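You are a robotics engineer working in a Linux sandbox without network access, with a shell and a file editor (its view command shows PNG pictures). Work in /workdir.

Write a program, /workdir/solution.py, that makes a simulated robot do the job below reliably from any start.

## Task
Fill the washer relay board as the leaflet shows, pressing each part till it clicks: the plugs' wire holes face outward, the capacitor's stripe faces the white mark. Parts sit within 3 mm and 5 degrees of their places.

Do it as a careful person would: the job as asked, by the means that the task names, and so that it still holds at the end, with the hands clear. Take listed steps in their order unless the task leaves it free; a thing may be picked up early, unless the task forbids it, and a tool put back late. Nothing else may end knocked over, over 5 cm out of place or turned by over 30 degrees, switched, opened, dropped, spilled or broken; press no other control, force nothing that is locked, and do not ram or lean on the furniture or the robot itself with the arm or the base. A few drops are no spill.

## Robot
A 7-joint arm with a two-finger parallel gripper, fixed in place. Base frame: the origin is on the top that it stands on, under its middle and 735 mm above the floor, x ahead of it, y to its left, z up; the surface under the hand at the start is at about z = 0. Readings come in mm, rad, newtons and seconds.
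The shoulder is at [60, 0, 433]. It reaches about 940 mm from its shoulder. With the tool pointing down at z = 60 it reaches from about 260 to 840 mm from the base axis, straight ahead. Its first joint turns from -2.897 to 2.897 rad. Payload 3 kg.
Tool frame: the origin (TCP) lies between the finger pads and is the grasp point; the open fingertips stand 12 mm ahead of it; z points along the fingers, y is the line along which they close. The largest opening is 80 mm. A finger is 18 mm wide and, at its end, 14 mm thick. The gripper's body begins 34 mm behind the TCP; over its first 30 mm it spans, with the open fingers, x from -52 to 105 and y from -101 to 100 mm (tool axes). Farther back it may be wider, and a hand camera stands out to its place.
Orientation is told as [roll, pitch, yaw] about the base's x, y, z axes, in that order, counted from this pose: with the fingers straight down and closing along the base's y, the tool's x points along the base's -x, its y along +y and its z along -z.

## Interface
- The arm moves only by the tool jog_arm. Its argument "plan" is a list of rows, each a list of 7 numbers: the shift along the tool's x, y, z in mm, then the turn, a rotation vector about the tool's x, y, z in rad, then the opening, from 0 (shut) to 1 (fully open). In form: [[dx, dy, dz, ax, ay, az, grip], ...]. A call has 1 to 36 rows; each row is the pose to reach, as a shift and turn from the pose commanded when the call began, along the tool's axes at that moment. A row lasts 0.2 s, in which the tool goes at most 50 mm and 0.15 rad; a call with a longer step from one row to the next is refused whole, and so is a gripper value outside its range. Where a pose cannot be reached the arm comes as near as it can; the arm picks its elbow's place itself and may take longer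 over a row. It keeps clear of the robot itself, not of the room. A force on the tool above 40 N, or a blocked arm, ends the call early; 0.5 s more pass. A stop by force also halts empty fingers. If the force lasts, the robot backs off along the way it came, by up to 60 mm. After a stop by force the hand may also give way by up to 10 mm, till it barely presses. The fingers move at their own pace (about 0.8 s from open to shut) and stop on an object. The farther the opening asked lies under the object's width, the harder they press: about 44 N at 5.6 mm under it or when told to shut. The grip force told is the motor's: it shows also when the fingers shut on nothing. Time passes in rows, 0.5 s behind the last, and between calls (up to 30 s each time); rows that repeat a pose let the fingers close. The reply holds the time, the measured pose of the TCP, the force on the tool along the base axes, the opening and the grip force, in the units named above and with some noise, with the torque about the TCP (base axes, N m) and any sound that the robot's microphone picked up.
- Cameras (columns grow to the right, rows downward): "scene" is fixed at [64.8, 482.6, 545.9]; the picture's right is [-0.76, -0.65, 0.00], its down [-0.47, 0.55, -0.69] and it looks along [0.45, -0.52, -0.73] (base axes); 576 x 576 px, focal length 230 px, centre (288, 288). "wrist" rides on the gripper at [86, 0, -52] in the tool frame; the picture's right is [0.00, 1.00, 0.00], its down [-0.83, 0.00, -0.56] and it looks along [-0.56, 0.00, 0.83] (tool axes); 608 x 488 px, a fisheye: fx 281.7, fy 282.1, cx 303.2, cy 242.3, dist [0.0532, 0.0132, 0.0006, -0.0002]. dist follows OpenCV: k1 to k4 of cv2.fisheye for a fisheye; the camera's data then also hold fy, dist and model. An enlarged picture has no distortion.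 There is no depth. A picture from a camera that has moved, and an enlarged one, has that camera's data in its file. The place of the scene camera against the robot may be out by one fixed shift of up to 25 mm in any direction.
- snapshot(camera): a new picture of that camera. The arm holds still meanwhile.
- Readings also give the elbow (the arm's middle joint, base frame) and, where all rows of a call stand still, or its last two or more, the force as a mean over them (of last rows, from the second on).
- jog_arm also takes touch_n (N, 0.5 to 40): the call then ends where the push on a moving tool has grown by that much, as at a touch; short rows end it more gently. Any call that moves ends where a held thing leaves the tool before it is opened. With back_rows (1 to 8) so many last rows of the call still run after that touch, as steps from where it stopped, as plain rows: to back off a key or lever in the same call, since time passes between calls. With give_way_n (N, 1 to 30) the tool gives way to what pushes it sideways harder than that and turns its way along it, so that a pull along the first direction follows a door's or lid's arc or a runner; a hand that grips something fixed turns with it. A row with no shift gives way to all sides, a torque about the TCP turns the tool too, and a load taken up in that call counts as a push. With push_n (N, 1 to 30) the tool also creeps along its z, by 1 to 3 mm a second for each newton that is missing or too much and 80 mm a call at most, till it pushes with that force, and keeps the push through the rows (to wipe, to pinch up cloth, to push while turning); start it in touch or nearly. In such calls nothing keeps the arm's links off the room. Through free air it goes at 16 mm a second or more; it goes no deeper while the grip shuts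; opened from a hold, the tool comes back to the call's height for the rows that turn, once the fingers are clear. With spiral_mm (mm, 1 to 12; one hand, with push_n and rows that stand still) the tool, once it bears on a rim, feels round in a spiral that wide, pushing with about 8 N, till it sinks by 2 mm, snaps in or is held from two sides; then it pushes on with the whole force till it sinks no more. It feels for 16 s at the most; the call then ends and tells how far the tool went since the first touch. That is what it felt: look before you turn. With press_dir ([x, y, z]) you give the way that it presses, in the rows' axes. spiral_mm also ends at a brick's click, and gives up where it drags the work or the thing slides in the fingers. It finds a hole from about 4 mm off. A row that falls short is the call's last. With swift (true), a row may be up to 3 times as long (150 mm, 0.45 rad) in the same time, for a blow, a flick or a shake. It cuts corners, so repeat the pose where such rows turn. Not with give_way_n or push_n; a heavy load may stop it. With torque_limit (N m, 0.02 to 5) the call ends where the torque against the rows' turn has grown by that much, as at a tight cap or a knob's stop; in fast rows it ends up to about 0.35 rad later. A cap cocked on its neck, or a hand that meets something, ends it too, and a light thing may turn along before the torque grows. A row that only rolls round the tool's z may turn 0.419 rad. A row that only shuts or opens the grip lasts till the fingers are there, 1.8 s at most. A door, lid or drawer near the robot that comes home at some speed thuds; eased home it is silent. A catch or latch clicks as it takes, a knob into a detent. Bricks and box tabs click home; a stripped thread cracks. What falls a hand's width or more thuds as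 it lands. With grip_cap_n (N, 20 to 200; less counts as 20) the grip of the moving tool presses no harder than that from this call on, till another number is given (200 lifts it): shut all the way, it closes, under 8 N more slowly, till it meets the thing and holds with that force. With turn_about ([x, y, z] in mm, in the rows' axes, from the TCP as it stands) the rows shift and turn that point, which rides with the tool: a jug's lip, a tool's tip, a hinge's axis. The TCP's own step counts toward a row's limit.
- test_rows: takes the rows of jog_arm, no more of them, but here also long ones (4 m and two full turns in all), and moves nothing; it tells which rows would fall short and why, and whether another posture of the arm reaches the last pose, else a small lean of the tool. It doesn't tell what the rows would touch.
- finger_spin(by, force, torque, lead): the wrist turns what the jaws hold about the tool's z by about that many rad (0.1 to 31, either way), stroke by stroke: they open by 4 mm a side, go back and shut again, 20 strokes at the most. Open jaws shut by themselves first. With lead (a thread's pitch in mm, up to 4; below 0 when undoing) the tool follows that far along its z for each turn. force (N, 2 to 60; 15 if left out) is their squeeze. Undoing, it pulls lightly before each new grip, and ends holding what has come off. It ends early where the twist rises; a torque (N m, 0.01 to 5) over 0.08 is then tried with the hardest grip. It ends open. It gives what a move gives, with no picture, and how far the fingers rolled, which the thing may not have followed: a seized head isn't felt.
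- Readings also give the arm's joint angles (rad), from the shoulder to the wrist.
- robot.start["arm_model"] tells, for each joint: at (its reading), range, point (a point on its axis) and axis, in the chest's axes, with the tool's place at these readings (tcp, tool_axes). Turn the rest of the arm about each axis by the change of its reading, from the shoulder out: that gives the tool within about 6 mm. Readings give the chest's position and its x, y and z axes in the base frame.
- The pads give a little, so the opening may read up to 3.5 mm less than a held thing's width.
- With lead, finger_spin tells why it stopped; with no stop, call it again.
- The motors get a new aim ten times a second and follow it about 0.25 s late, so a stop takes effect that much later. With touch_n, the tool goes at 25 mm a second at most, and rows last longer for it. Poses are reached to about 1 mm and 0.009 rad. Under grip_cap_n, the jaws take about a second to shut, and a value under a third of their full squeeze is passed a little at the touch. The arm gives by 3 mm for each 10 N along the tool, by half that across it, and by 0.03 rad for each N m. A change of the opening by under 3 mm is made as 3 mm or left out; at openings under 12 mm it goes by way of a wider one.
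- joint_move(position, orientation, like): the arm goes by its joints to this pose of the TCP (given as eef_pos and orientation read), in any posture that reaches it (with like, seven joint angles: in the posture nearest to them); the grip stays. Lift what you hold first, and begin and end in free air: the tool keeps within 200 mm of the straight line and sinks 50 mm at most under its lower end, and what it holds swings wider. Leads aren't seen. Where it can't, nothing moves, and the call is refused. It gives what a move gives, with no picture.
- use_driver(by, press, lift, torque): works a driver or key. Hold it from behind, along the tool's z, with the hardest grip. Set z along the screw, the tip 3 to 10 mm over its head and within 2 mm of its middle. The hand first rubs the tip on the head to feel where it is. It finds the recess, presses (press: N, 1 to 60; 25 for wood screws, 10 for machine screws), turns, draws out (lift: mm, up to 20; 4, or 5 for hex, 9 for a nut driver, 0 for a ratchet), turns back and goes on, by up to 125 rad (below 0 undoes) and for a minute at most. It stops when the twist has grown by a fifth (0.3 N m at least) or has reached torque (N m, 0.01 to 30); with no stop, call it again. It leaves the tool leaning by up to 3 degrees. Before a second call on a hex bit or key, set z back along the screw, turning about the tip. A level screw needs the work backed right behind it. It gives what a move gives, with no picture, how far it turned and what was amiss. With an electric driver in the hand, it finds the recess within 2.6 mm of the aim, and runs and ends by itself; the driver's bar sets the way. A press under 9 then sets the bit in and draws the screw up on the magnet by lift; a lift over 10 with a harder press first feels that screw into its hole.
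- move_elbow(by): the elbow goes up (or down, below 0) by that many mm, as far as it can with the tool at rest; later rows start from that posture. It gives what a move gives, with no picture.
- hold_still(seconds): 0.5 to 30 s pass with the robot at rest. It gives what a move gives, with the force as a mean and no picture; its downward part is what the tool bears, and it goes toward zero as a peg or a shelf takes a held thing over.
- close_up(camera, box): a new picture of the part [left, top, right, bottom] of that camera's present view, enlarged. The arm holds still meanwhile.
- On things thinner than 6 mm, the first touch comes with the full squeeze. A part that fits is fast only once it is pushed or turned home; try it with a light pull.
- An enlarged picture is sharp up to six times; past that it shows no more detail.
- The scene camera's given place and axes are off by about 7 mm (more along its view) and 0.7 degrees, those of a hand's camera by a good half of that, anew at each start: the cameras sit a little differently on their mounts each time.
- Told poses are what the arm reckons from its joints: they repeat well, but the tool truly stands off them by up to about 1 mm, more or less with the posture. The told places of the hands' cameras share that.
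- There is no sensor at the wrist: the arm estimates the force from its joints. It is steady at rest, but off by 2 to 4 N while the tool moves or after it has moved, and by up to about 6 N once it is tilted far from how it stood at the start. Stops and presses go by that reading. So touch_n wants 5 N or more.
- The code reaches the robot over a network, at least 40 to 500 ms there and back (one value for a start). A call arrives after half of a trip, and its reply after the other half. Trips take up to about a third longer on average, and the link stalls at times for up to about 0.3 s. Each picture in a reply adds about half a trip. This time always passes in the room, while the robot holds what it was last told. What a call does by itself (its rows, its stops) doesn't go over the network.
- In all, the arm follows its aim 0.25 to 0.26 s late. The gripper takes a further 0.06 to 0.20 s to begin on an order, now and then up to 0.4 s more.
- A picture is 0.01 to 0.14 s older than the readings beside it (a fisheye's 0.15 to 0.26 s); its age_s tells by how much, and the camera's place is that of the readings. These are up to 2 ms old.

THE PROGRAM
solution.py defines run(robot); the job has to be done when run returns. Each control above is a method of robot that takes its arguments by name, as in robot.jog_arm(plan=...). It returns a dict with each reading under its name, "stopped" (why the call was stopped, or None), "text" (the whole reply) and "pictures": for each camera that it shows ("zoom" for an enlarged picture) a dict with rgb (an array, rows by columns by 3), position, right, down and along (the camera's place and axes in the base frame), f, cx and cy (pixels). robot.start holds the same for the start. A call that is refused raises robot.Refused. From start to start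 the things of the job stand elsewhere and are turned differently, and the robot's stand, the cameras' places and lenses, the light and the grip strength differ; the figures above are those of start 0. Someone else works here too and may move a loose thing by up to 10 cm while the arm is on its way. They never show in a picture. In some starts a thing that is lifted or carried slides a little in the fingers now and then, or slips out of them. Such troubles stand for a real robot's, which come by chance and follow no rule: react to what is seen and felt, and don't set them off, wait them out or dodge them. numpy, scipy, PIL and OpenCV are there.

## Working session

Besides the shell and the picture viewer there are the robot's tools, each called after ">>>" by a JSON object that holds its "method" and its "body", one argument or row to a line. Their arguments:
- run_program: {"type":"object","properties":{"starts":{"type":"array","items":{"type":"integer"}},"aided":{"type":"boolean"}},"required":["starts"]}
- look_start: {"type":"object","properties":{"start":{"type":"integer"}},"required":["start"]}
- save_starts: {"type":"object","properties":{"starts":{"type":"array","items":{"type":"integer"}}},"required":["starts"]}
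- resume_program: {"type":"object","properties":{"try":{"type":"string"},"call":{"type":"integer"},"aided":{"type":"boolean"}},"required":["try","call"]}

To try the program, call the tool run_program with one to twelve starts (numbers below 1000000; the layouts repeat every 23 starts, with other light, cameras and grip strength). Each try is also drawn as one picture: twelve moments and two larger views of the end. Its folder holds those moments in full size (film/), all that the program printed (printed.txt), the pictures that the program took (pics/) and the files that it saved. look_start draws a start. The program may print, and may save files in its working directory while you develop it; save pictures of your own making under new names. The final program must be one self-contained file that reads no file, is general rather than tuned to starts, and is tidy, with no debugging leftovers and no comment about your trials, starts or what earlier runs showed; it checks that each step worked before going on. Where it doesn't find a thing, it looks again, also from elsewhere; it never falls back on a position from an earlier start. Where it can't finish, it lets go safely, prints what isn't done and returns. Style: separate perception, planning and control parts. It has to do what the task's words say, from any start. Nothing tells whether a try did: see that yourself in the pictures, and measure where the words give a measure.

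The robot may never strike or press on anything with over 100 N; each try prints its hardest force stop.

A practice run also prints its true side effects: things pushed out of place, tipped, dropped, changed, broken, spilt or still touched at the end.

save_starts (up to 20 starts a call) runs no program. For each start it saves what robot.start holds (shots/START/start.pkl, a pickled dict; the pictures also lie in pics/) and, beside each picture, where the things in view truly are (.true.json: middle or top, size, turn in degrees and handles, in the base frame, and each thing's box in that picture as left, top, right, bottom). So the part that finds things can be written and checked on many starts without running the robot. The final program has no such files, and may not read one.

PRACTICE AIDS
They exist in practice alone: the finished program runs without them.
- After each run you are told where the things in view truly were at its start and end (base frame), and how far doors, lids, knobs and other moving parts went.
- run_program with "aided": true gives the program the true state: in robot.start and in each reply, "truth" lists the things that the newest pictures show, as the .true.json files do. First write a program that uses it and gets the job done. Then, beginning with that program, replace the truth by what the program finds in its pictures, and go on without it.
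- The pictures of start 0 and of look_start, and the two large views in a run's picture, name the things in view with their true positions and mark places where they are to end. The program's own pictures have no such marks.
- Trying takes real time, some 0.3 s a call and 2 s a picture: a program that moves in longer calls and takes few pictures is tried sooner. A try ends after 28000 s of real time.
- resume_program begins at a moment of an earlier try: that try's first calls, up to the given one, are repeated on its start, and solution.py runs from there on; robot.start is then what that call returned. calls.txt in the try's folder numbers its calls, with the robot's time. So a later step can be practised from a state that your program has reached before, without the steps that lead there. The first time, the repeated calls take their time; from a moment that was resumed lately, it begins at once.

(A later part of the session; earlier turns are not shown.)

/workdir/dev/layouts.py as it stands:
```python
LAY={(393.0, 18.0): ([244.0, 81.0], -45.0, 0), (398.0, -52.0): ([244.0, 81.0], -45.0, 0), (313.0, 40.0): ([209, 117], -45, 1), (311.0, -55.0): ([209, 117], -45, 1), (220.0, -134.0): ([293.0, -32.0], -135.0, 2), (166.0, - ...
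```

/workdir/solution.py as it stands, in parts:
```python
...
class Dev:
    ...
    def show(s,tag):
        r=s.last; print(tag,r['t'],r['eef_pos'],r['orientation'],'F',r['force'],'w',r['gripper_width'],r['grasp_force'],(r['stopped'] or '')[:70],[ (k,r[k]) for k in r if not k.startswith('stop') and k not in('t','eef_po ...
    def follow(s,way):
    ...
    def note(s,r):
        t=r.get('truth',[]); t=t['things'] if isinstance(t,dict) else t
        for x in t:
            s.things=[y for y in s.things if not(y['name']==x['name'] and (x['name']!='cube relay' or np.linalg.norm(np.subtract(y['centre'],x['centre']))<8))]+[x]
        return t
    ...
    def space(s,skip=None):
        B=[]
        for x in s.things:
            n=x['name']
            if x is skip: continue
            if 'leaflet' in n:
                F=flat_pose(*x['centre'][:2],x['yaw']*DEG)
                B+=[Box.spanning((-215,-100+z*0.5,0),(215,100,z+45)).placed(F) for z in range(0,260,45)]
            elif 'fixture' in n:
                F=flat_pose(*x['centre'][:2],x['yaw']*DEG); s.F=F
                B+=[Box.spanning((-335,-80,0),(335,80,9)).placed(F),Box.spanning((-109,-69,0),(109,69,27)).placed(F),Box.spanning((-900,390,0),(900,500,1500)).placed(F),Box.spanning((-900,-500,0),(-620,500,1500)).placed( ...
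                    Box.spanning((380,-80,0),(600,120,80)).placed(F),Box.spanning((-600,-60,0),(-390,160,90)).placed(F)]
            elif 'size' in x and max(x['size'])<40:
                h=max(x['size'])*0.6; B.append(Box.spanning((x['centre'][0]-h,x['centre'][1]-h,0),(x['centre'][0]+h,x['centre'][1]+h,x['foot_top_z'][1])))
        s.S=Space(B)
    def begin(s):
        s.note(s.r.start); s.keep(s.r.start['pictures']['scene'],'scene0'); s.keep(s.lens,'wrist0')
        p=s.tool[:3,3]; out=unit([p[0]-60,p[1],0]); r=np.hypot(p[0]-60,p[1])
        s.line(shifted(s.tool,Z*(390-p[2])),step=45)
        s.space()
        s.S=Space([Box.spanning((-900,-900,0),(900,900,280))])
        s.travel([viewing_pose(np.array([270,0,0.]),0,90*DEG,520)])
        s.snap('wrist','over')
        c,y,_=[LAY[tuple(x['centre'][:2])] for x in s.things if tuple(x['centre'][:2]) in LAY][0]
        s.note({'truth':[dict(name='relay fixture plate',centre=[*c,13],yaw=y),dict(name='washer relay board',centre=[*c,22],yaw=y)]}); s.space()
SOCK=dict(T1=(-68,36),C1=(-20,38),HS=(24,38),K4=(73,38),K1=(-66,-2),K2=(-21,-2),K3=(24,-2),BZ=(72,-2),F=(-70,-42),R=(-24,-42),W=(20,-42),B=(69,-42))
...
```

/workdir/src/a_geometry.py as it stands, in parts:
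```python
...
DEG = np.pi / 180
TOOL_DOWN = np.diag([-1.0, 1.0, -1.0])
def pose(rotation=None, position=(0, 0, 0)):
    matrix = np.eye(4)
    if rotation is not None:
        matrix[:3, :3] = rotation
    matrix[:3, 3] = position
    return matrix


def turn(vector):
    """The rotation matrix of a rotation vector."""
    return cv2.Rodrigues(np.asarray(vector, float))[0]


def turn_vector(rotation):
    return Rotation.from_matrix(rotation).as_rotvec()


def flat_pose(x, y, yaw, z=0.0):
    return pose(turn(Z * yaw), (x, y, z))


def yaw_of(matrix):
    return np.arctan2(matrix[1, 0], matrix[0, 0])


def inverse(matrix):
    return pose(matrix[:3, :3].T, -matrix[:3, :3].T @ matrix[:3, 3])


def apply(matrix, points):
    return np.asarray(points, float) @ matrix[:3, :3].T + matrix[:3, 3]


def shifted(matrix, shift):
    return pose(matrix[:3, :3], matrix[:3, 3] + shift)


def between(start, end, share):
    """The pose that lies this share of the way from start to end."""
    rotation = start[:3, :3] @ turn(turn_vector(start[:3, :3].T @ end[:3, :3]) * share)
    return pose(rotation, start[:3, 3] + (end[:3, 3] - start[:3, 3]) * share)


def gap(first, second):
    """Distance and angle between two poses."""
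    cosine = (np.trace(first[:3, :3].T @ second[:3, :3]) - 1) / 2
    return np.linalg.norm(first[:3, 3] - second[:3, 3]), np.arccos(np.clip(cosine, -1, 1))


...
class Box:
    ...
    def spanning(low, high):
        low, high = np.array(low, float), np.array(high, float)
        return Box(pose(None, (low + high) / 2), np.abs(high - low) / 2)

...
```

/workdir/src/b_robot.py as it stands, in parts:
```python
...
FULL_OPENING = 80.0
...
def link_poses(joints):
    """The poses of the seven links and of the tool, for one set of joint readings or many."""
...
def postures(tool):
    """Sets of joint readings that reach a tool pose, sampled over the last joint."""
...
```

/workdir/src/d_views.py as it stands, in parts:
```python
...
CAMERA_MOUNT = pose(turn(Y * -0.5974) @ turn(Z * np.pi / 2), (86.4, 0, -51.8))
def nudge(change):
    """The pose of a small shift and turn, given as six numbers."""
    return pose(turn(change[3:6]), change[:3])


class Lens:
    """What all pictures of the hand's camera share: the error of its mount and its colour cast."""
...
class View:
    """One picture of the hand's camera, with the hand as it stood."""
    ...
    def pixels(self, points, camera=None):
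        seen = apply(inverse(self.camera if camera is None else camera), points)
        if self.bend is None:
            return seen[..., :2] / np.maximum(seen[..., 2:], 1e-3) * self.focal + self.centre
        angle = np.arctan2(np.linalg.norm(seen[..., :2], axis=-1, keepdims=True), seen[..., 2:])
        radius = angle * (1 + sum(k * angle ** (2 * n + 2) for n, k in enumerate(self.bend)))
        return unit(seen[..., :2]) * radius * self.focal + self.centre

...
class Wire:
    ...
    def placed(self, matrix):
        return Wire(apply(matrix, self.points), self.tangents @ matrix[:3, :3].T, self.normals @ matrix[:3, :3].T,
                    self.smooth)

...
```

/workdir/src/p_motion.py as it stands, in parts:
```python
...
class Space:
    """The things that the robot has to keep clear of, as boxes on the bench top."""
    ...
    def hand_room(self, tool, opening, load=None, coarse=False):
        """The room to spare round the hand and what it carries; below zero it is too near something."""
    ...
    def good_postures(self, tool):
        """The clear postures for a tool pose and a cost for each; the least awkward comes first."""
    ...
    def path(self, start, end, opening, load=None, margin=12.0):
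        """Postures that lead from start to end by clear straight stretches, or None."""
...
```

View /tmp/a.png

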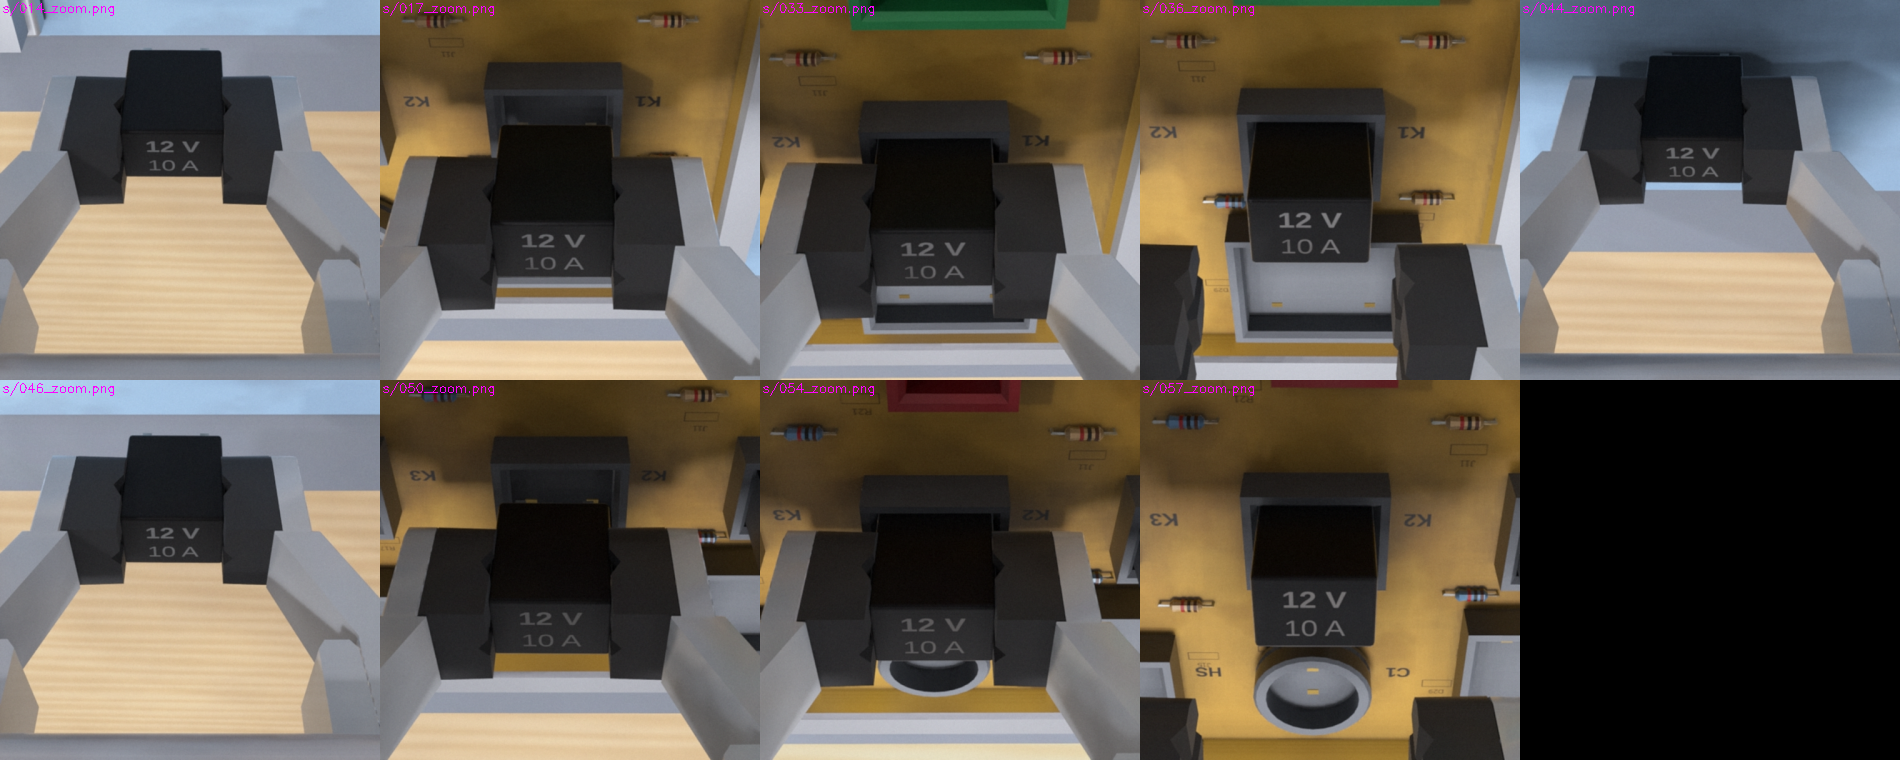

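```bash
cd /workdir
cat > src/t_arm.py <<'E'


# ======================================================================================
# Control: the arm, the fingers and the camera
# ======================================================================================

class Blocked(Exception):
    """A motion could not be planned or did not go as planned."""


class Arm:
    """The robot's controls, with the pose that is commanded and the one that is measured."""

    def __init__(self, robot):
        self.robot, self.lens = robot, Lens()
        self.read(robot.start)
        self.aim, self.grip_aim = self.tool, self.opening
        self.fisheye = robot.start["pictures"]["wrist"]
        self.at_rest = True

    def read(self, reply):
        self.reply = reply
        self.tool = pose(Rotation.from_euler("xyz", reply["orientation"]).as_matrix() @ TOOL_DOWN, reply["eef_pos"])
        self.joints = np.array(reply["joint angles"], float)
        self.opening = float(reply["gripper_width"])
        self.force = np.array(reply.get("mean force", reply["force"]), float)
        self.stopped = reply["stopped"] if "stopped" in reply else None
        self.heard = str(reply.get("heard") or "")
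        return reply

    def rows(self, tools, **options):
        """Goes through tool poses, one to a row. Tells whether it came to the last of them."""
        changes = [inverse(self.aim) @ tool for tool in tools]
        plan = [[*map(float, change[:3, 3]), *map(float, turn_vector(change[:3, :3])), self.grip_aim / FULL_OPENING]
                for change in changes]
        self.read(self.robot.jog_arm(plan=plan, **options))
        self.aim = self.tool if self.stopped or "push_n" in options else tools[-1]
        self.at_rest = False
        return not self.stopped

    def line(self, target, step=25.0, rest=0, **options):
        """Goes straight to a pose, by at most a step to a row. Tells whether it came there."""
        distance, angle = gap(self.aim, target)
        count = int(np.ceil(max(distance / step, angle / min(0.13, step / 100), 1)))
        tools = [between(self.aim, target, (index + 1) / count) for index in range(count)] + [target] * rest
        return all(self.rows(tools[first:first + 36], **options) for first in range(0, len(tools), 36))

    def grip(self, opening):
        self.grip_aim = float(np.clip(opening, 0, FULL_OPENING))
        self.rows([self.aim])

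    def follow(self, way):
        """Goes by the joints through a list of postures."""
        for posture in way:
            start = self.joints
            count = max(1, int(np.ceil(np.abs(posture - start).max() / 1.1)))
            for joints in np.linspace(start, posture, count + 1)[1:]:
                tool = link_poses(joints)[-1]
                angles = Rotation.from_matrix(tool[:3, :3] @ TOOL_DOWN).as_euler("xyz")
                try:
                    self.read(self.robot.joint_move(position=tool[:3, 3].tolist(), orientation=angles.tolist(),
                                                    like=joints.tolist()))
                except self.robot.Refused as refusal:
                    raise Blocked(f"the arm refused a move ({refusal})")
                self.aim, self.at_rest = self.tool if self.stopped else tool, False
                if self.stopped:
                    raise Blocked(f"the arm was stopped ({self.stopped})")

    def settle(self):
        if not self.at_rest:
            self.read(self.robot.hold_still(seconds=0.5))
            self.at_rest = True

    def snapshot(self):
        self.settle()
        picture = self.read(self.robot.snapshot(camera="wrist"))["pictures"]["wrist"]
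        return View(picture, self.lens, self.tool, self.opening)

    def close_up(self, point, radius):
        """An enlarged picture of what lies within a radius of a point."""
        self.settle()
        wide, camera = View(self.fisheye, self.lens, self.tool, self.opening), self.tool @ CAMERA_MOUNT
        size = np.array(wide.rgb.shape[1::-1])
        half = np.clip(wide.focal[0] * np.arctan2(radius, np.linalg.norm(point - camera[:3, 3])), 50, 190)
        middle = np.clip(wide.pixels(point, camera @ nudge(self.lens.error)), half, size - half)
        box = [int(value) for value in (*(middle - half), *(middle + half))]
        picture = self.read(self.robot.close_up(camera="wrist", box=box))["pictures"]["zoom"]
        return View(picture, self.lens, self.tool, self.opening)
E
cat > dev/dev2.py <<'E'

import pickle
def viewing_pose(target, azimuth, elevation, distance, off_axis=0.0):
    along = np.array([np.cos(azimuth) * np.cos(elevation), np.sin(azimuth) * np.cos(elevation), -np.sin(elevation)])
    right = np.array([-np.sin(azimuth), np.cos(azimuth), 0])
    axes = np.column_stack([right, np.cross(along, right), along]) @ turn(X * off_axis)
    return pose(axes, target - along * distance) @ inverse(CAMERA_MOUNT)
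class Dev(Arm):
    def __init__(s,robot):
        s.things=[]; super().__init__(robot); s.S=Space([]); s.load=None
    def read(s,r):
        super().read(r)
        t=r.get('truth',[]); t=t['things'] if isinstance(t,dict) else t
        for x in t:
            s.things=[y for y in s.things if not(y['name']==x['name'] and (x['name']!='cube relay' or np.linalg.norm(np.subtract(y['centre'],x['centre']))<8))]+[x]
        return r
    def show(s,tag):
        r=s.reply; E=inverse(s.aim)@s.tool
        print(tag,r['t'],r['eef_pos'],'err',E[:3,3].round(1),(turn_vector(E[:3,:3])*57.3).round(1),'F',s.force.round(1),'T',r['torque'],'w',r['gripper_width'],r['grasp_force'],(s.stopped or '')[:150],s.heard)
    def rows(s,tools,**o):
        ok=super().rows(tools,**o); s.show('rows'); return ok
    def travel(s,tools,margin=5,w=None):
        opts=[]; w=w or s.opening
        for T in tools:
            if s.S.hand_room(T,w,s.load)<margin: continue
            Q,c=s.S.good_postures(T)
            if len(Q):
                c=c+0.4*np.linalg.norm(Q-s.joints,axis=1); i=np.argmin(c); opts.append((c[i],Q[i],T))
        for c,q,T in sorted(opts,key=lambda o:o[0])[:4]:
            way=s.S.path(s.joints,q,w,s.load)
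            if way is not None: s.follow(way); s.show('travel'); return T
        print('NO WAY',len(opts),tools[0][:3,3].round()); return None
    def get(s,name): return [x for x in s.things if name in x['name']]
    def tell(s,name):
        for x in s.get(name): print('   ',{k:x[k] for k in x if k not in('box','size')})
    def space(s):
        B=[]
        for x in s.things:
            n=x['name']
            if 'leaflet' in n:
                F=flat_pose(*x['centre'][:2],x['yaw']*DEG)
                B+=[Box.spanning((-215,-100+z*0.5,0),(215,100,z+45)).placed(F) for z in range(0,260,45)]
            elif 'fixture' in n:
                F=flat_pose(*x['centre'][:2],x['yaw']*DEG); s.F=F
                B+=[Box.spanning((-335,-80,0),(335,80,9)).placed(F),Box.spanning((-109,-69,0),(109,69,27)).placed(F),Box.spanning((-900,390,0),(900,500,1500)).placed(F),Box.spanning((-900,-500,0),(-620,500,1500)).placed(F),Box.spanning((600,-300,0),(1200,500,260)).placed(F),
                    Box.spanning((380,-80,0),(600,120,80)).placed(F),Box.spanning((-600,-60,0),(-390,160,90)).placed(F)]
            elif 'size' in x and max(x['size'])<40:
                h=max(x['size'])*0.6; B.append(Box.spanning((x['centre'][0]-h,x['centre'][1]-h,0),(x['centre'][0]+h,x['centre'][1]+h,x['foot_top_z'][1])))
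        s.S=Space(B)
    def begin(s):
        s.line(shifted(s.tool,Z*(390-s.tool[2,3])),step=45)
        s.S=Space([Box.spanning((-900,-900,0),(900,900,280))])
        s.travel([viewing_pose(np.array([270,0,0.]),0,90*DEG,520)])
        s.snapshot()
        c,y,_=[LAY[tuple(x['centre'][:2])] for x in s.things if tuple(x['centre'][:2]) in LAY][0]
        if not s.get('fixture'): s.things.append(dict(name='relay fixture plate',centre=[*c,13],yaw=y))
        s.space()
SOCK=dict(T1=(-68,36),C1=(-20,38),HS=(24,38),K4=(73,38),K1=(-66,-2),K2=(-21,-2),K3=(24,-2),BZ=(72,-2),F=(-70,-42),R=(-24,-42),W=(20,-42),B=(69,-42))
def down(p,close_yaw,flip=False):
    return pose(turn(Z*(close_yaw-np.pi/2+(np.pi if flip else 0)))@TOOL_DOWN,p)
E
cat > dev/exp2.py <<'E'
def run(robot):
    d=Dev(robot); d.begin(); F=d.F
    def look():
        d.close_up(apply(d.F,[0,0,27]),125); d.tell('fixture'); d.tell('washer'); d.space()
    def drag(u,v,move,**kw):
        d.grip(12); P=apply(d.F,[u,v,70])
        T=d.travel([down(P,yaw_of(d.F),0),down(P,yaw_of(d.F),1)]); 
        d.line(shifted(T,-Z*(70-33.7)),step=8,rest=1,touch_n=12); d.grip(0); d.close_up(d.tool[:3,3],40)
        T0=d.aim; n=3
        for k in range(1,n+1):
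            d.line(shifted(T0,F[:3,:3]@np.array(move)*k/n),step=3,rest=2,**kw); d.close_up(d.tool[:3,3],60); d.tell('fixture')
        d.grip(12); d.line(shifted(d.aim,Z*60),step=15); look()
    drag(104.5,18,[0,30,0]); drag(-104.5,0,[0,30,0]); drag(104.5,18,[30,0,0]); drag(104.5,18,[0,-30,0],give_way_n=28)
    print(d.things)
E
cat src/a_geometry.py src/b_robot.py src/d_views.py src/p_motion.py src/t_arm.py dev/layouts.py dev/dev2.py dev/exp2.py > solution.py
```

```text
(no output)
```

>>> {"method": "run_program", "body": {
  "starts": [100],
  "aided": true
}}

```text
start 100: the program crashed; ended at 5 s after 4 calls; force stops 0; side effects: none; picture: runs/013_start100/film.png
truly, at the start (base frame, mm): small transformer middle [257.0, 216.0, 22.0], turned 87.0 degrees; can capacitor middle [153.0, -304.0, 18.0], turned -73.0 degrees; heat sink middle [239.0, 173.0, 17.0], turned 91.0 degrees; heater relay middle [260.0, -455.0, 14.0], turned -90.0 degrees; cube relay middle [286.0, 99.0, 17.0], turned 90.0 degrees; cube relay middle [212.0, 231.0, 12.0], turned -132.0 degrees; cube relay middle [247.0, -337.0, 17.0], turned 7.0 degrees; round buzzer middle [335.0, 151.0, 8.0], turned -85.0 degrees; fuse carrier middle [230.0, -390.0, 15.0], turned -26.0 degrees; red terminal plug middle [206.0, -444.0, 16.0], turned -28.0 degrees; white terminal plug middle [198.0, 170.0, 19.0], turned -90.0 degrees; blue terminal plug middle [159.0, -266.0, 16.0], turned -169.0 degrees; relay board leaflet middle [548.0, -352.0, 133.0], turned -94.0 degrees; washer relay board middle [230.0, -115.0, 22.0], turned -90.0 degrees; relay fixture plate middle [230.0, -115.0, 13.0], turned -90.0 degrees; yellow towel middle [259.0, -587.0, 24.0], its own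 corners [[277.0, -503.0, 3.0], [333.0, -593.0, 5.0], [291.0, -737.0, 13.0], [282.0, -522.0, 40.0]], 24% lying open
truly, at the end (base frame, mm): small transformer middle [257.0, 216.0, 22.0], turned 87.0 degrees; can capacitor middle [153.0, -304.0, 18.0], turned -73.0 degrees; heat sink middle [239.0, 173.0, 17.0], turned 91.0 degrees; heater relay middle [260.0, -455.0, 14.0], turned -90.0 degrees; cube relay middle [286.0, 99.0, 17.0], turned 90.0 degrees; cube relay middle [212.0, 231.0, 12.0], turned -132.0 degrees; cube relay middle [247.0, -337.0, 17.0], turned 7.0 degrees; round buzzer middle [335.0, 151.0, 8.0], turned -85.0 degrees; fuse carrier middle [230.0, -390.0, 15.0], turned -26.0 degrees; red terminal plug middle [206.0, -444.0, 16.0], turned -28.0 degrees; white terminal plug middle [198.0, 170.0, 19.0], turned -90.0 degrees; blue terminal plug middle [159.0, -266.0, 16.0], turned -169.0 degrees; washer relay board middle [230.0, -115.0, 22.0], turned -90.0 degrees; relay fixture plate middle [230.0, -115.0, 13.0], turned -90.0 degrees
rows 1.2 [352.6, -299.1, 390.4] err [ 0.2  0.  -0.4] [-0.  -0.1  0. ] F [-0.3  1.  -1.9] T [0.03, -0.06, -0.04] w 80.0 0.1  
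travel 3.4 [311.9, 0.2, 428.1] err [0.1 0.2 0.6] [ 0.2  0.1 -0.1] F [ 0.8  0.3 -0.5] T [-0.01, 0.03, -0.12] w 80.0 0.1  
Traceback (most recent call last):
  File "solution.py", line 736, in run
    d=Dev(robot); d.begin(); F=d.F
                  ~~~~~~~^^
  File "solution.py", line 728, in begin
    s.snapshot()
    ~~~~~~~~~~^^
  File "solution.py", line 661, in snapshot
    picture = self.read(self.robot.snapshot(camera="wrist"))["pictures"]["wrist"]
              ~~~~~~~~~^^^^^^^^^^^^^^^^^^^^^^^^^^^^^^^^^^^^^
  File "solution.py", line 686, in read
    super().read(r)
    ~~~~~~~~~~~~^^^
  File "solution.py", line 608, in read
    self.tool = pose(Rotation.from_euler("xyz", reply["orientation"]).as_matrix() @ TOOL_DOWN, reply["eef_pos"])
                                                ~~~~~^^^^^^^^^^^^^^^
KeyError: 'orientation'
```

```bash
cd /workdir && d=$(ls -d runs/* | tail -1); head -90 $d/printed.txt | cut -c1-230 | grep -v "^\[{"
```

```text
rows 1.2 [352.6, -299.1, 390.4] err [ 0.2  0.  -0.4] [-0.  -0.1  0. ] F [-0.3  1.  -1.9] T [0.03, -0.06, -0.04] w 80.0 0.1  
travel 3.4 [311.9, 0.2, 428.1] err [0.1 0.2 0.6] [ 0.2  0.1 -0.1] F [ 0.8  0.3 -0.5] T [-0.01, 0.03, -0.12] w 80.0 0.1  
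Traceback (most recent call last):
  File "solution.py", line 736, in run
    d=Dev(robot); d.begin(); F=d.F
                  ~~~~~~~^^
  File "solution.py", line 728, in begin
    s.snapshot()
    ~~~~~~~~~~^^
  File "solution.py", line 661, in snapshot
    picture = self.read(self.robot.snapshot(camera="wrist"))["pictures"]["wrist"]
              ~~~~~~~~~^^^^^^^^^^^^^^^^^^^^^^^^^^^^^^^^^^^^^
  File "solution.py", line 686, in read
    super().read(r)
    ~~~~~~~~~~~~^^^
  File "solution.py", line 608, in read
    self.tool = pose(Rotation.from_euler("xyz", reply["orientation"]).as_matrix() @ TOOL_DOWN, reply["eef_pos"])
                                                ~~~~~^^^^^^^^^^^^^^^
KeyError: 'orientation'
```

```bash
cd /workdir && python3 - <<'E'
s=open('src/t_arm.py').read()
s=s.replace('self.read(self.robot.snapshot(camera="wrist"))["pictures"]','self.robot.snapshot(camera="wrist")["pictures"]').replace('self.read(self.robot.close_up(camera="wrist", box=box))["pictures"]','self.robot.close_up(camera="wrist", box=box)["pictures"]')
open('src/t_arm.py','w').write(s)
s=open('dev/dev2.py').read()
s=s.replace('''class Dev(Arm):
    def __init__(s,robot):
        s.things=[]; super().__init__(robot); s.S=Space([]); s.load=None
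    def read(s,r):
        super().read(r)
''','''class Proxy:
    def __init__(s,r,note): s.r=r; s.note=note; s.start=note(r.start); s.Refused=r.Refused
    def __getattr__(s,n): return lambda **k: s.note(getattr(s.r,n)(**k))
class Dev(Arm):
    def __init__(s,robot):
        s.things=[]; super().__init__(Proxy(robot,s.note)); s.S=Space([]); s.load=None
    def note(s,r):
''')
open('dev/dev2.py','w').write(s)
E
cat src/a_geometry.py src/b_robot.py src/d_views.py src/p_motion.py src/t_arm.py dev/layouts.py dev/dev2.py dev/exp2.py > solution.py
```

```text
(no output)
```

>>> {"method": "run_program", "body": {
  "starts": [100],
  "aided": true
}}

```text
start 100: the program ran to its end; ended at 103 s after 82 calls; force stops 1, the hardest at 40 N; side effects: none; picture: runs/014_start100/film.png
truly, at the start (base frame, mm): small transformer middle [257.0, 216.0, 22.0], turned 87.0 degrees; can capacitor middle [153.0, -304.0, 18.0], turned -73.0 degrees; heat sink middle [239.0, 173.0, 17.0], turned 91.0 degrees; heater relay middle [260.0, -455.0, 14.0], turned -90.0 degrees; cube relay middle [286.0, 99.0, 17.0], turned 90.0 degrees; cube relay middle [212.0, 231.0, 12.0], turned -132.0 degrees; cube relay middle [247.0, -337.0, 17.0], turned 7.0 degrees; round buzzer middle [335.0, 151.0, 8.0], turned -85.0 degrees; fuse carrier middle [230.0, -390.0, 15.0], turned -26.0 degrees; red terminal plug middle [206.0, -444.0, 16.0], turned -28.0 degrees; white terminal plug middle [198.0, 170.0, 19.0], turned -90.0 degrees; blue terminal plug middle [159.0, -266.0, 16.0], turned -169.0 degrees; relay board leaflet middle [548.0, -352.0, 133.0], turned -94.0 degrees; washer relay board middle [230.0, -115.0, 22.0], turned -90.0 degrees; relay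 fixture plate middle [230.0, -115.0, 13.0], turned -90.0 degrees; yellow towel middle [259.0, -587.0, 24.0], its own corners [[277.0, -503.0, 3.0], [333.0, -593.0, 5.0], [291.0, -737.0, 13.0], [282.0, -522.0, 40.0]], 24% lying open
truly, at the end (base frame, mm): can capacitor middle [181.0, -308.0, 18.0], turned -76.0 degrees; heater relay middle [287.0, -460.0, 12.0], turned -115.0 degrees; cube relay middle [275.0, -338.0, 17.0], turned 8.0 degrees; fuse carrier middle [259.0, -391.0, 15.0], turned -25.0 degrees; red terminal plug middle [237.0, -445.0, 16.0], turned -27.0 degrees; white terminal plug middle [214.0, 168.0, 19.0], turned -89.0 degrees; blue terminal plug middle [185.0, -269.0, 16.0], turned -168.0 degrees; washer relay board middle [242.0, -117.0, 31.0], turned -85.0 degrees; relay fixture plate middle [253.0, -116.0, 13.0], turned -89.0 degrees; relay board leaflet middle [548.0, -352.0, 133.0], turned -94.0 degrees; yellow towel middle [259.0, -587.0, 24.0], its own corners [[277.0, -503.0, 3.0], [333.0, -593.0, 5.0], [291.0, -737.0, 13.0], [282.0, -522.0, 39.0]], 24% lying open
 463.0, 4.0]], 'lies_open': 0.12, 'neck': [255.0, 308.0, 79.0]}, {'name': 'small transformer', 'centre': [272.0, 215.0, 22.0], 'size': [32.0, 27.0, 26.0], 'yaw': 88.0, 'tilt': 0, 'foot_top_z': [9.0, 35.0]}, {'name': 'can capacitor', 'centre': [181.0, -308.0, 18.0], 'size': [18.0, 18.0, 30.0], 'yaw': -76.0, 'tilt': 91, 'foot_top_z': [7.0, 29.0]}, {'name': 'heat sink', 'centre': [255.0, 172.0, 17.0], 'size': [28.0, 16.0, 26.0], 'yaw': 92.0, 'tilt': 90, 'foot_top_z': [9.0, 25.0]}, {'name': 'heater relay', 'centre': [287.0, -460.0, 12.0], 'size': [28.0, 13.0, 22.0], 'yaw': -115.0, 'tilt': 81, 'foot_top_z': [0.0, 25.0]}, {'name': 'cube relay', 'centre': [304.0, 99.0, 17.0], 'size':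 [19.0, 15.0, 21.0], 'yaw': 91.0, 'tilt': 90, 'foot_top_z': [9.0, 24.0]}, {'name': 'cube relay', 'centre': [220.0, 232.0, 11.0], 'size': [19.0, 15.0, 21.0], 'yaw': -110.0, 'tilt': 90, 'foot_top_z': [0.0, 22.0]}, {'name': 'cube relay', 'centre': [275.0, -338.0, 17.0], 'size': [19.0, 15.0, 21.0], 'yaw': 8.0, 'tilt': 90, 'foot_top_z': [9.0, 24.0]}, {'name': 'round buzzer', 'centre': [335.0, 151.0, 8.0], 'size': [16.0, 16.0, 16.0], 'yaw': -85.0, 'tilt': 92, 'foot_top_z': [-4.0, 19.0]}, {'name': 'fuse carrier', 'centre': [259.0, -391.0, 15.0], 'size': [25.0, 11.0, 18.0], 'yaw': -25.0, 'tilt': 90, 'foot_top_z': [9.0, 20.0]}, {'name': 'red terminal plug', 'centre': [237.0, -445.0, 16.0], 'size': [13.0, 13.0, 19.0], 'yaw': -27.0, 'tilt': 90, 'foot_top_z': [9.0, 22.0]}, {'name': 'white terminal plug', 'centre': [214.0, 168.0, 19.0], 'size': [18.0, 13.0, 19.0], 'yaw': -89.0, 'tilt': 0, 'foot_top_z': [9.0, 28.0]}, {'name': 'blue terminal plug', 'centre': [185.0, -269.0, 16.0], 'size': [23.0, 13.0, 19.0], 'yaw': -168.0, 'tilt': 90, 'foot_top_z': [9.0, 22.0]}, {'name': 'washer relay board', 'centre': [242.0, -117.0, 31.0], 'size': [200.0, 120.0, 10.0], 'yaw': -85.0, 'tilt': 0, 'foot_top_z': [26.0, 36.0]}, {'name': 'relay fixture plate', 'centre': [253.0, -116.0, 13.0], 'size': [670.0, 160.0, 26.0], 'yaw': -89.0, 'tilt': 0, 'foot_top_z': [0.0, 26.0]}, {'name': 'relay board leaflet', 'centre': [548.0, -352.0, 133.0], 'size': [420.0, 193.0, 265.0], 'yaw': -94.0, 'tilt': 0, 'foot_top_z': [0.0, 265.0]}, {'name': 'yellow towel', 'centre': [259.0, -587.0, 24.0], 'corners': [[300.0, -474.0, 5.0], [189.0, -520.0, 14.0], [242.0, -730.0, 18.0], [291.0, -737.0, 13.0]], 'top_z': 76.0, 'own_corners': [[277.0, -503.0, 3.0], [333.0, -593.0, 5.0], [291.0, -737.0, 13.0], [282.0, -522.0, 39.0]], 'lies_open':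 0.24}]
```

```bash
cd /workdir && d=$(ls -d runs/* | tail -1); head -40 $d/printed.txt | cut -c1-230 | grep -v "^\[{"
```

```text
rows 1.2 [352.6, -299.1, 390.4] err [ 0.2  0.  -0.4] [-0.  -0.1  0. ] F [-0.3  1.  -1.9] T [0.03, -0.06, -0.04] w 80.0 0.1  
travel 3.4 [311.9, 0.2, 428.1] err [0.1 0.2 0.6] [ 0.2  0.1 -0.1] F [ 0.8  0.3 -0.5] T [-0.01, 0.03, -0.12] w 80.0 0.1  
rows 6.5 [312.2, -0.1, 428.5] err [ 0.  -0.1  0.1] [ 0.1  0.1 -0.1] F [1.2 0.  0.2] T [0.09, 0.03, -0.11] w 12.0 0.2  
travel 12.6 [248.0, -219.4, 70.0] err [ 0.  -0.1 -0. ] [0.3 0.1 0.2] F [-0.2 -0.7 -1.1] T [0.24, -0.07, 0.0] w 12.0 0.1  
rows 15.0 [248.3, -219.7, 33.7] err [0.3 0.2 0. ] [-0.2 -0.1 -0.1] F [-0.7  1.1  0.5] T [0.0, -0.1, 0.02] w 12.0 0.1  
rows 16.3 [248.2, -219.1, 33.6] err [ 0.2 -0.4  0.1] [-0.1 -0.1 -0.1] F [-1.1  2.7  0.5] T [0.11, -0.03, 0.02] w 8.0 34.3  
rows 19.8 [249.1, -219.0, 33.7] err [-8.9 -0.5  0. ] [ 0.  -1.   0.1] F [-21.    1.2   1.4] T [0.2, -0.01, 0.16] w 8.0 34.3  
    {'name': 'relay fixture plate', 'centre': [230.0, -115.0, 13.0], 'yaw': -90.0, 'tilt': 0, 'foot_top_z': [0.0, 26.0]}
rows 23.4 [263.7, -219.3, 33.6] err [-4.3 -0.2  0.1] [-0.  -0.5 -1. ] F [-11.3   2.6   0.8] T [0.13, -0.13, 0.64] w 7.8 34.2  
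    {'name': 'relay fixture plate', 'centre': [241.0, -116.0, 13.0], 'yaw': -88.0, 'tilt': 0, 'foot_top_z': [0.0, 26.0]}
rows 26.9 [271.3, -219.0, 33.6] err [-6.7 -0.5  0.1] [ 0.1 -0.6 -1.3] F [-19.    4.5   0.5] T [0.19, -0.16, 0.92] w 8.0 33.5  
    {'name': 'relay fixture plate', 'centre': [246.0, -116.0, 13.0], 'yaw': -88.0, 'tilt': 0, 'foot_top_z': [0.0, 26.0]}
rows 30.2 [270.9, -219.3, 33.7] err [-7.1 -0.2  0. ] [ 0.1 -0.7 -1.4] F [-2.8  0.4 -1.5] T [0.15, -0.2, -0.01] w 11.8 0.1  
rows 31.7 [278.1, -219.1, 93.6] err [ 0.1 -0.4  0.1] [-0.2 -0.2 -0.2] F [-0.4  0.2 -2.5] T [0.03, -0.09, -0.04] w 12.0 0.0  
    {'name': 'relay fixture plate', 'centre': [246.0, -116.0, 13.0], 'yaw': -88.0, 'tilt': 0, 'foot_top_z': [0.0, 26.0]}
    {'name': 'washer relay board', 'centre': [242.0, -124.0, 31.0], 'yaw': -80.0, 'tilt': 0, 'foot_top_z': [26.0, 36.0]}
rows 34.2 [278.2, -219.1, 93.5] err [ 0.2 -0.4  0.2] [-0.2 -0.2 -0.2] F [-0.4  0.2 -2.6] T [0.04, -0.1, -0.03] w 12.0 0.1  
travel 36.8 [242.9, -11.4, 69.6] err [ 0.6 -0.1  0.4] [ 0.  -0.2  0.1] F [ 0.3  0.2 -0.3] T [0.09, -0.07, 0.1] w 12.0 0.2  
rows 39.4 [242.2, -12.0, 36.7] err [0. 0. 0.] [0. 0. 0.] F [-1.2  1.   3.1] T [-0.01, -0.22, -0.03] w 11.8 0.1 stopped in row 6: the force on the tool changed by as much as was asked; the commanded pose now lies on the row's line,
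rows 40.5 [242.1, -10.9, 36.5] err [-0.1 -1.1  0.2] [ 0.1  0.  -0.3] F [-1.8  3.1  4. ] T [0.17, -0.33, 0.14] w 8.0 33.5  
rows 44.0 [245.8, -10.9, 36.5] err [-6.4 -1.3  0.2] [ 0.1 -0.7 -0.3] F [-18.5   8.7   3.5] T [0.22, 0.02, 0.05] w 8.0 33.8  
    {'name': 'relay fixture plate', 'centre': [247.0, -116.0, 13.0], 'yaw': -88.0, 'tilt': 0, 'foot_top_z': [0.0, 26.0]}
rows 47.5 [256.0, -11.0, 36.6] err [-6.2 -1.2  0.1] [ 0.1 -0.6  0.3] F [-18.    9.3   0.4] T [0.26, -0.06, -0.04] w 8.0 34.0  
    {'name': 'relay fixture plate', 'centre': [252.0, -116.0, 13.0], 'yaw': -89.0, 'tilt': 0, 'foot_top_z': [0.0, 26.0]}
rows 51.0 [265.3, -11.0, 35.8] err [-6.9 -1.2  0.9] [ 0.  -0.7  0.4] F [-20.    6.6   0.8] T [0.2, -0.14, -0.25] w 8.0 33.8  
    {'name': 'relay fixture plate', 'centre': [253.0, -116.0, 13.0], 'yaw': -89.0, 'tilt': 0, 'foot_top_z': [0.0, 26.0]}
rows 54.2 [265.4, -10.9, 35.8] err [-6.8 -1.3  0.9] [ 0.  -0.7  0.5] F [-2.6 -0.8  0.1] T [0.14, -0.32, -0.03] w 11.8 0.1  
rows 55.7 [271.7, -12.8, 96.2] err [-0.5  0.8  0.5] [ 0.3 -0.1 -0.1] F [-0.1  0.9 -1.1] T [0.0, -0.16, -0.05] w 12.0 0.0  
    {'name': 'relay fixture plate', 'centre': [253.0, -116.0, 13.0], 'yaw': -89.0, 'tilt': 0, 'foot_top_z': [0.0, 26.0]}
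    {'name': 'washer relay board', 'centre': [244.0, -125.0, 31.0], 'yaw': -84.0, 'tilt': 0, 'foot_top_z': [26.0, 36.0]}
rows 58.2 [271.9, -12.6, 96.0] err [-0.3  0.6  0.7] [ 0.3 -0.1 -0. ] F [-0.2  0.9 -1.1] T [0.01, -0.19, -0.06] w 12.0 0.0  
travel 60.3 [272.3, -220.2, 70.1] err [-0.5  0.  -0.1] [ 0.  -0.  -0.1] F [-0.6  1.4 -1.5] T [0.05, -0.15, -0.02] w 12.0 0.1  
rows 62.4 [273.3, -220.1, 41.9] err [0. 0. 0.] [0. 0. 0.] F [-1.6  0.8 -1.3] T [-0.1, -0.15, -0.02] w 12.0 0.2 stopped in row 5: the force on the tool passed its limit at 40 N (the readings are from after the stop); the commanded 
rows 63.5 [273.3, -220.1, 41.8] err [ 0.  -0.   0.1] [0. 0. 0.] F [-1.6  0.8 -1.3] T [-0.09, -0.16, 0.0] w 0.0 26.4  
rows 67.0 [273.2, -230.6, 41.6] err [-0.1  0.5  0.3] [0. 0. 0.] F [-1.8  1.  -1.3] T [0.1, -0.23, -0.17] w 0.0 26.9  
    {'name': 'relay fixture plate', 'centre': [253.0, -116.0, 13.0], 'yaw': -89.0, 'tilt': 0, 'foot_top_z': [0.0, 26.0]}
rows 70.5 [273.4, -240.4, 41.5] err [0.1 0.3 0.4] [0. 0. 0.] F [-0.6  1.1 -0.8] T [-0.02, 0.02, 0.0] w 0.0 26.9  
    {'name': 'relay fixture plate', 'centre': [253.0, -116.0, 13.0], 'yaw': -89.0, 'tilt': 0, 'foot_top_z': [0.0, 26.0]}
rows 74.0 [273.2, -250.9, 41.5] err [-0.1  0.8  0.4] [0. 0. 0.] F [-1.3  0.9 -0.2] T [0.01, -0.18, 0.01] w 0.0 26.7  
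    {'name': 'relay fixture plate', 'centre': [253.0, -116.0, 13.0], 'yaw': -89.0, 'tilt': 0, 'foot_top_z': [0.0, 26.0]}
```

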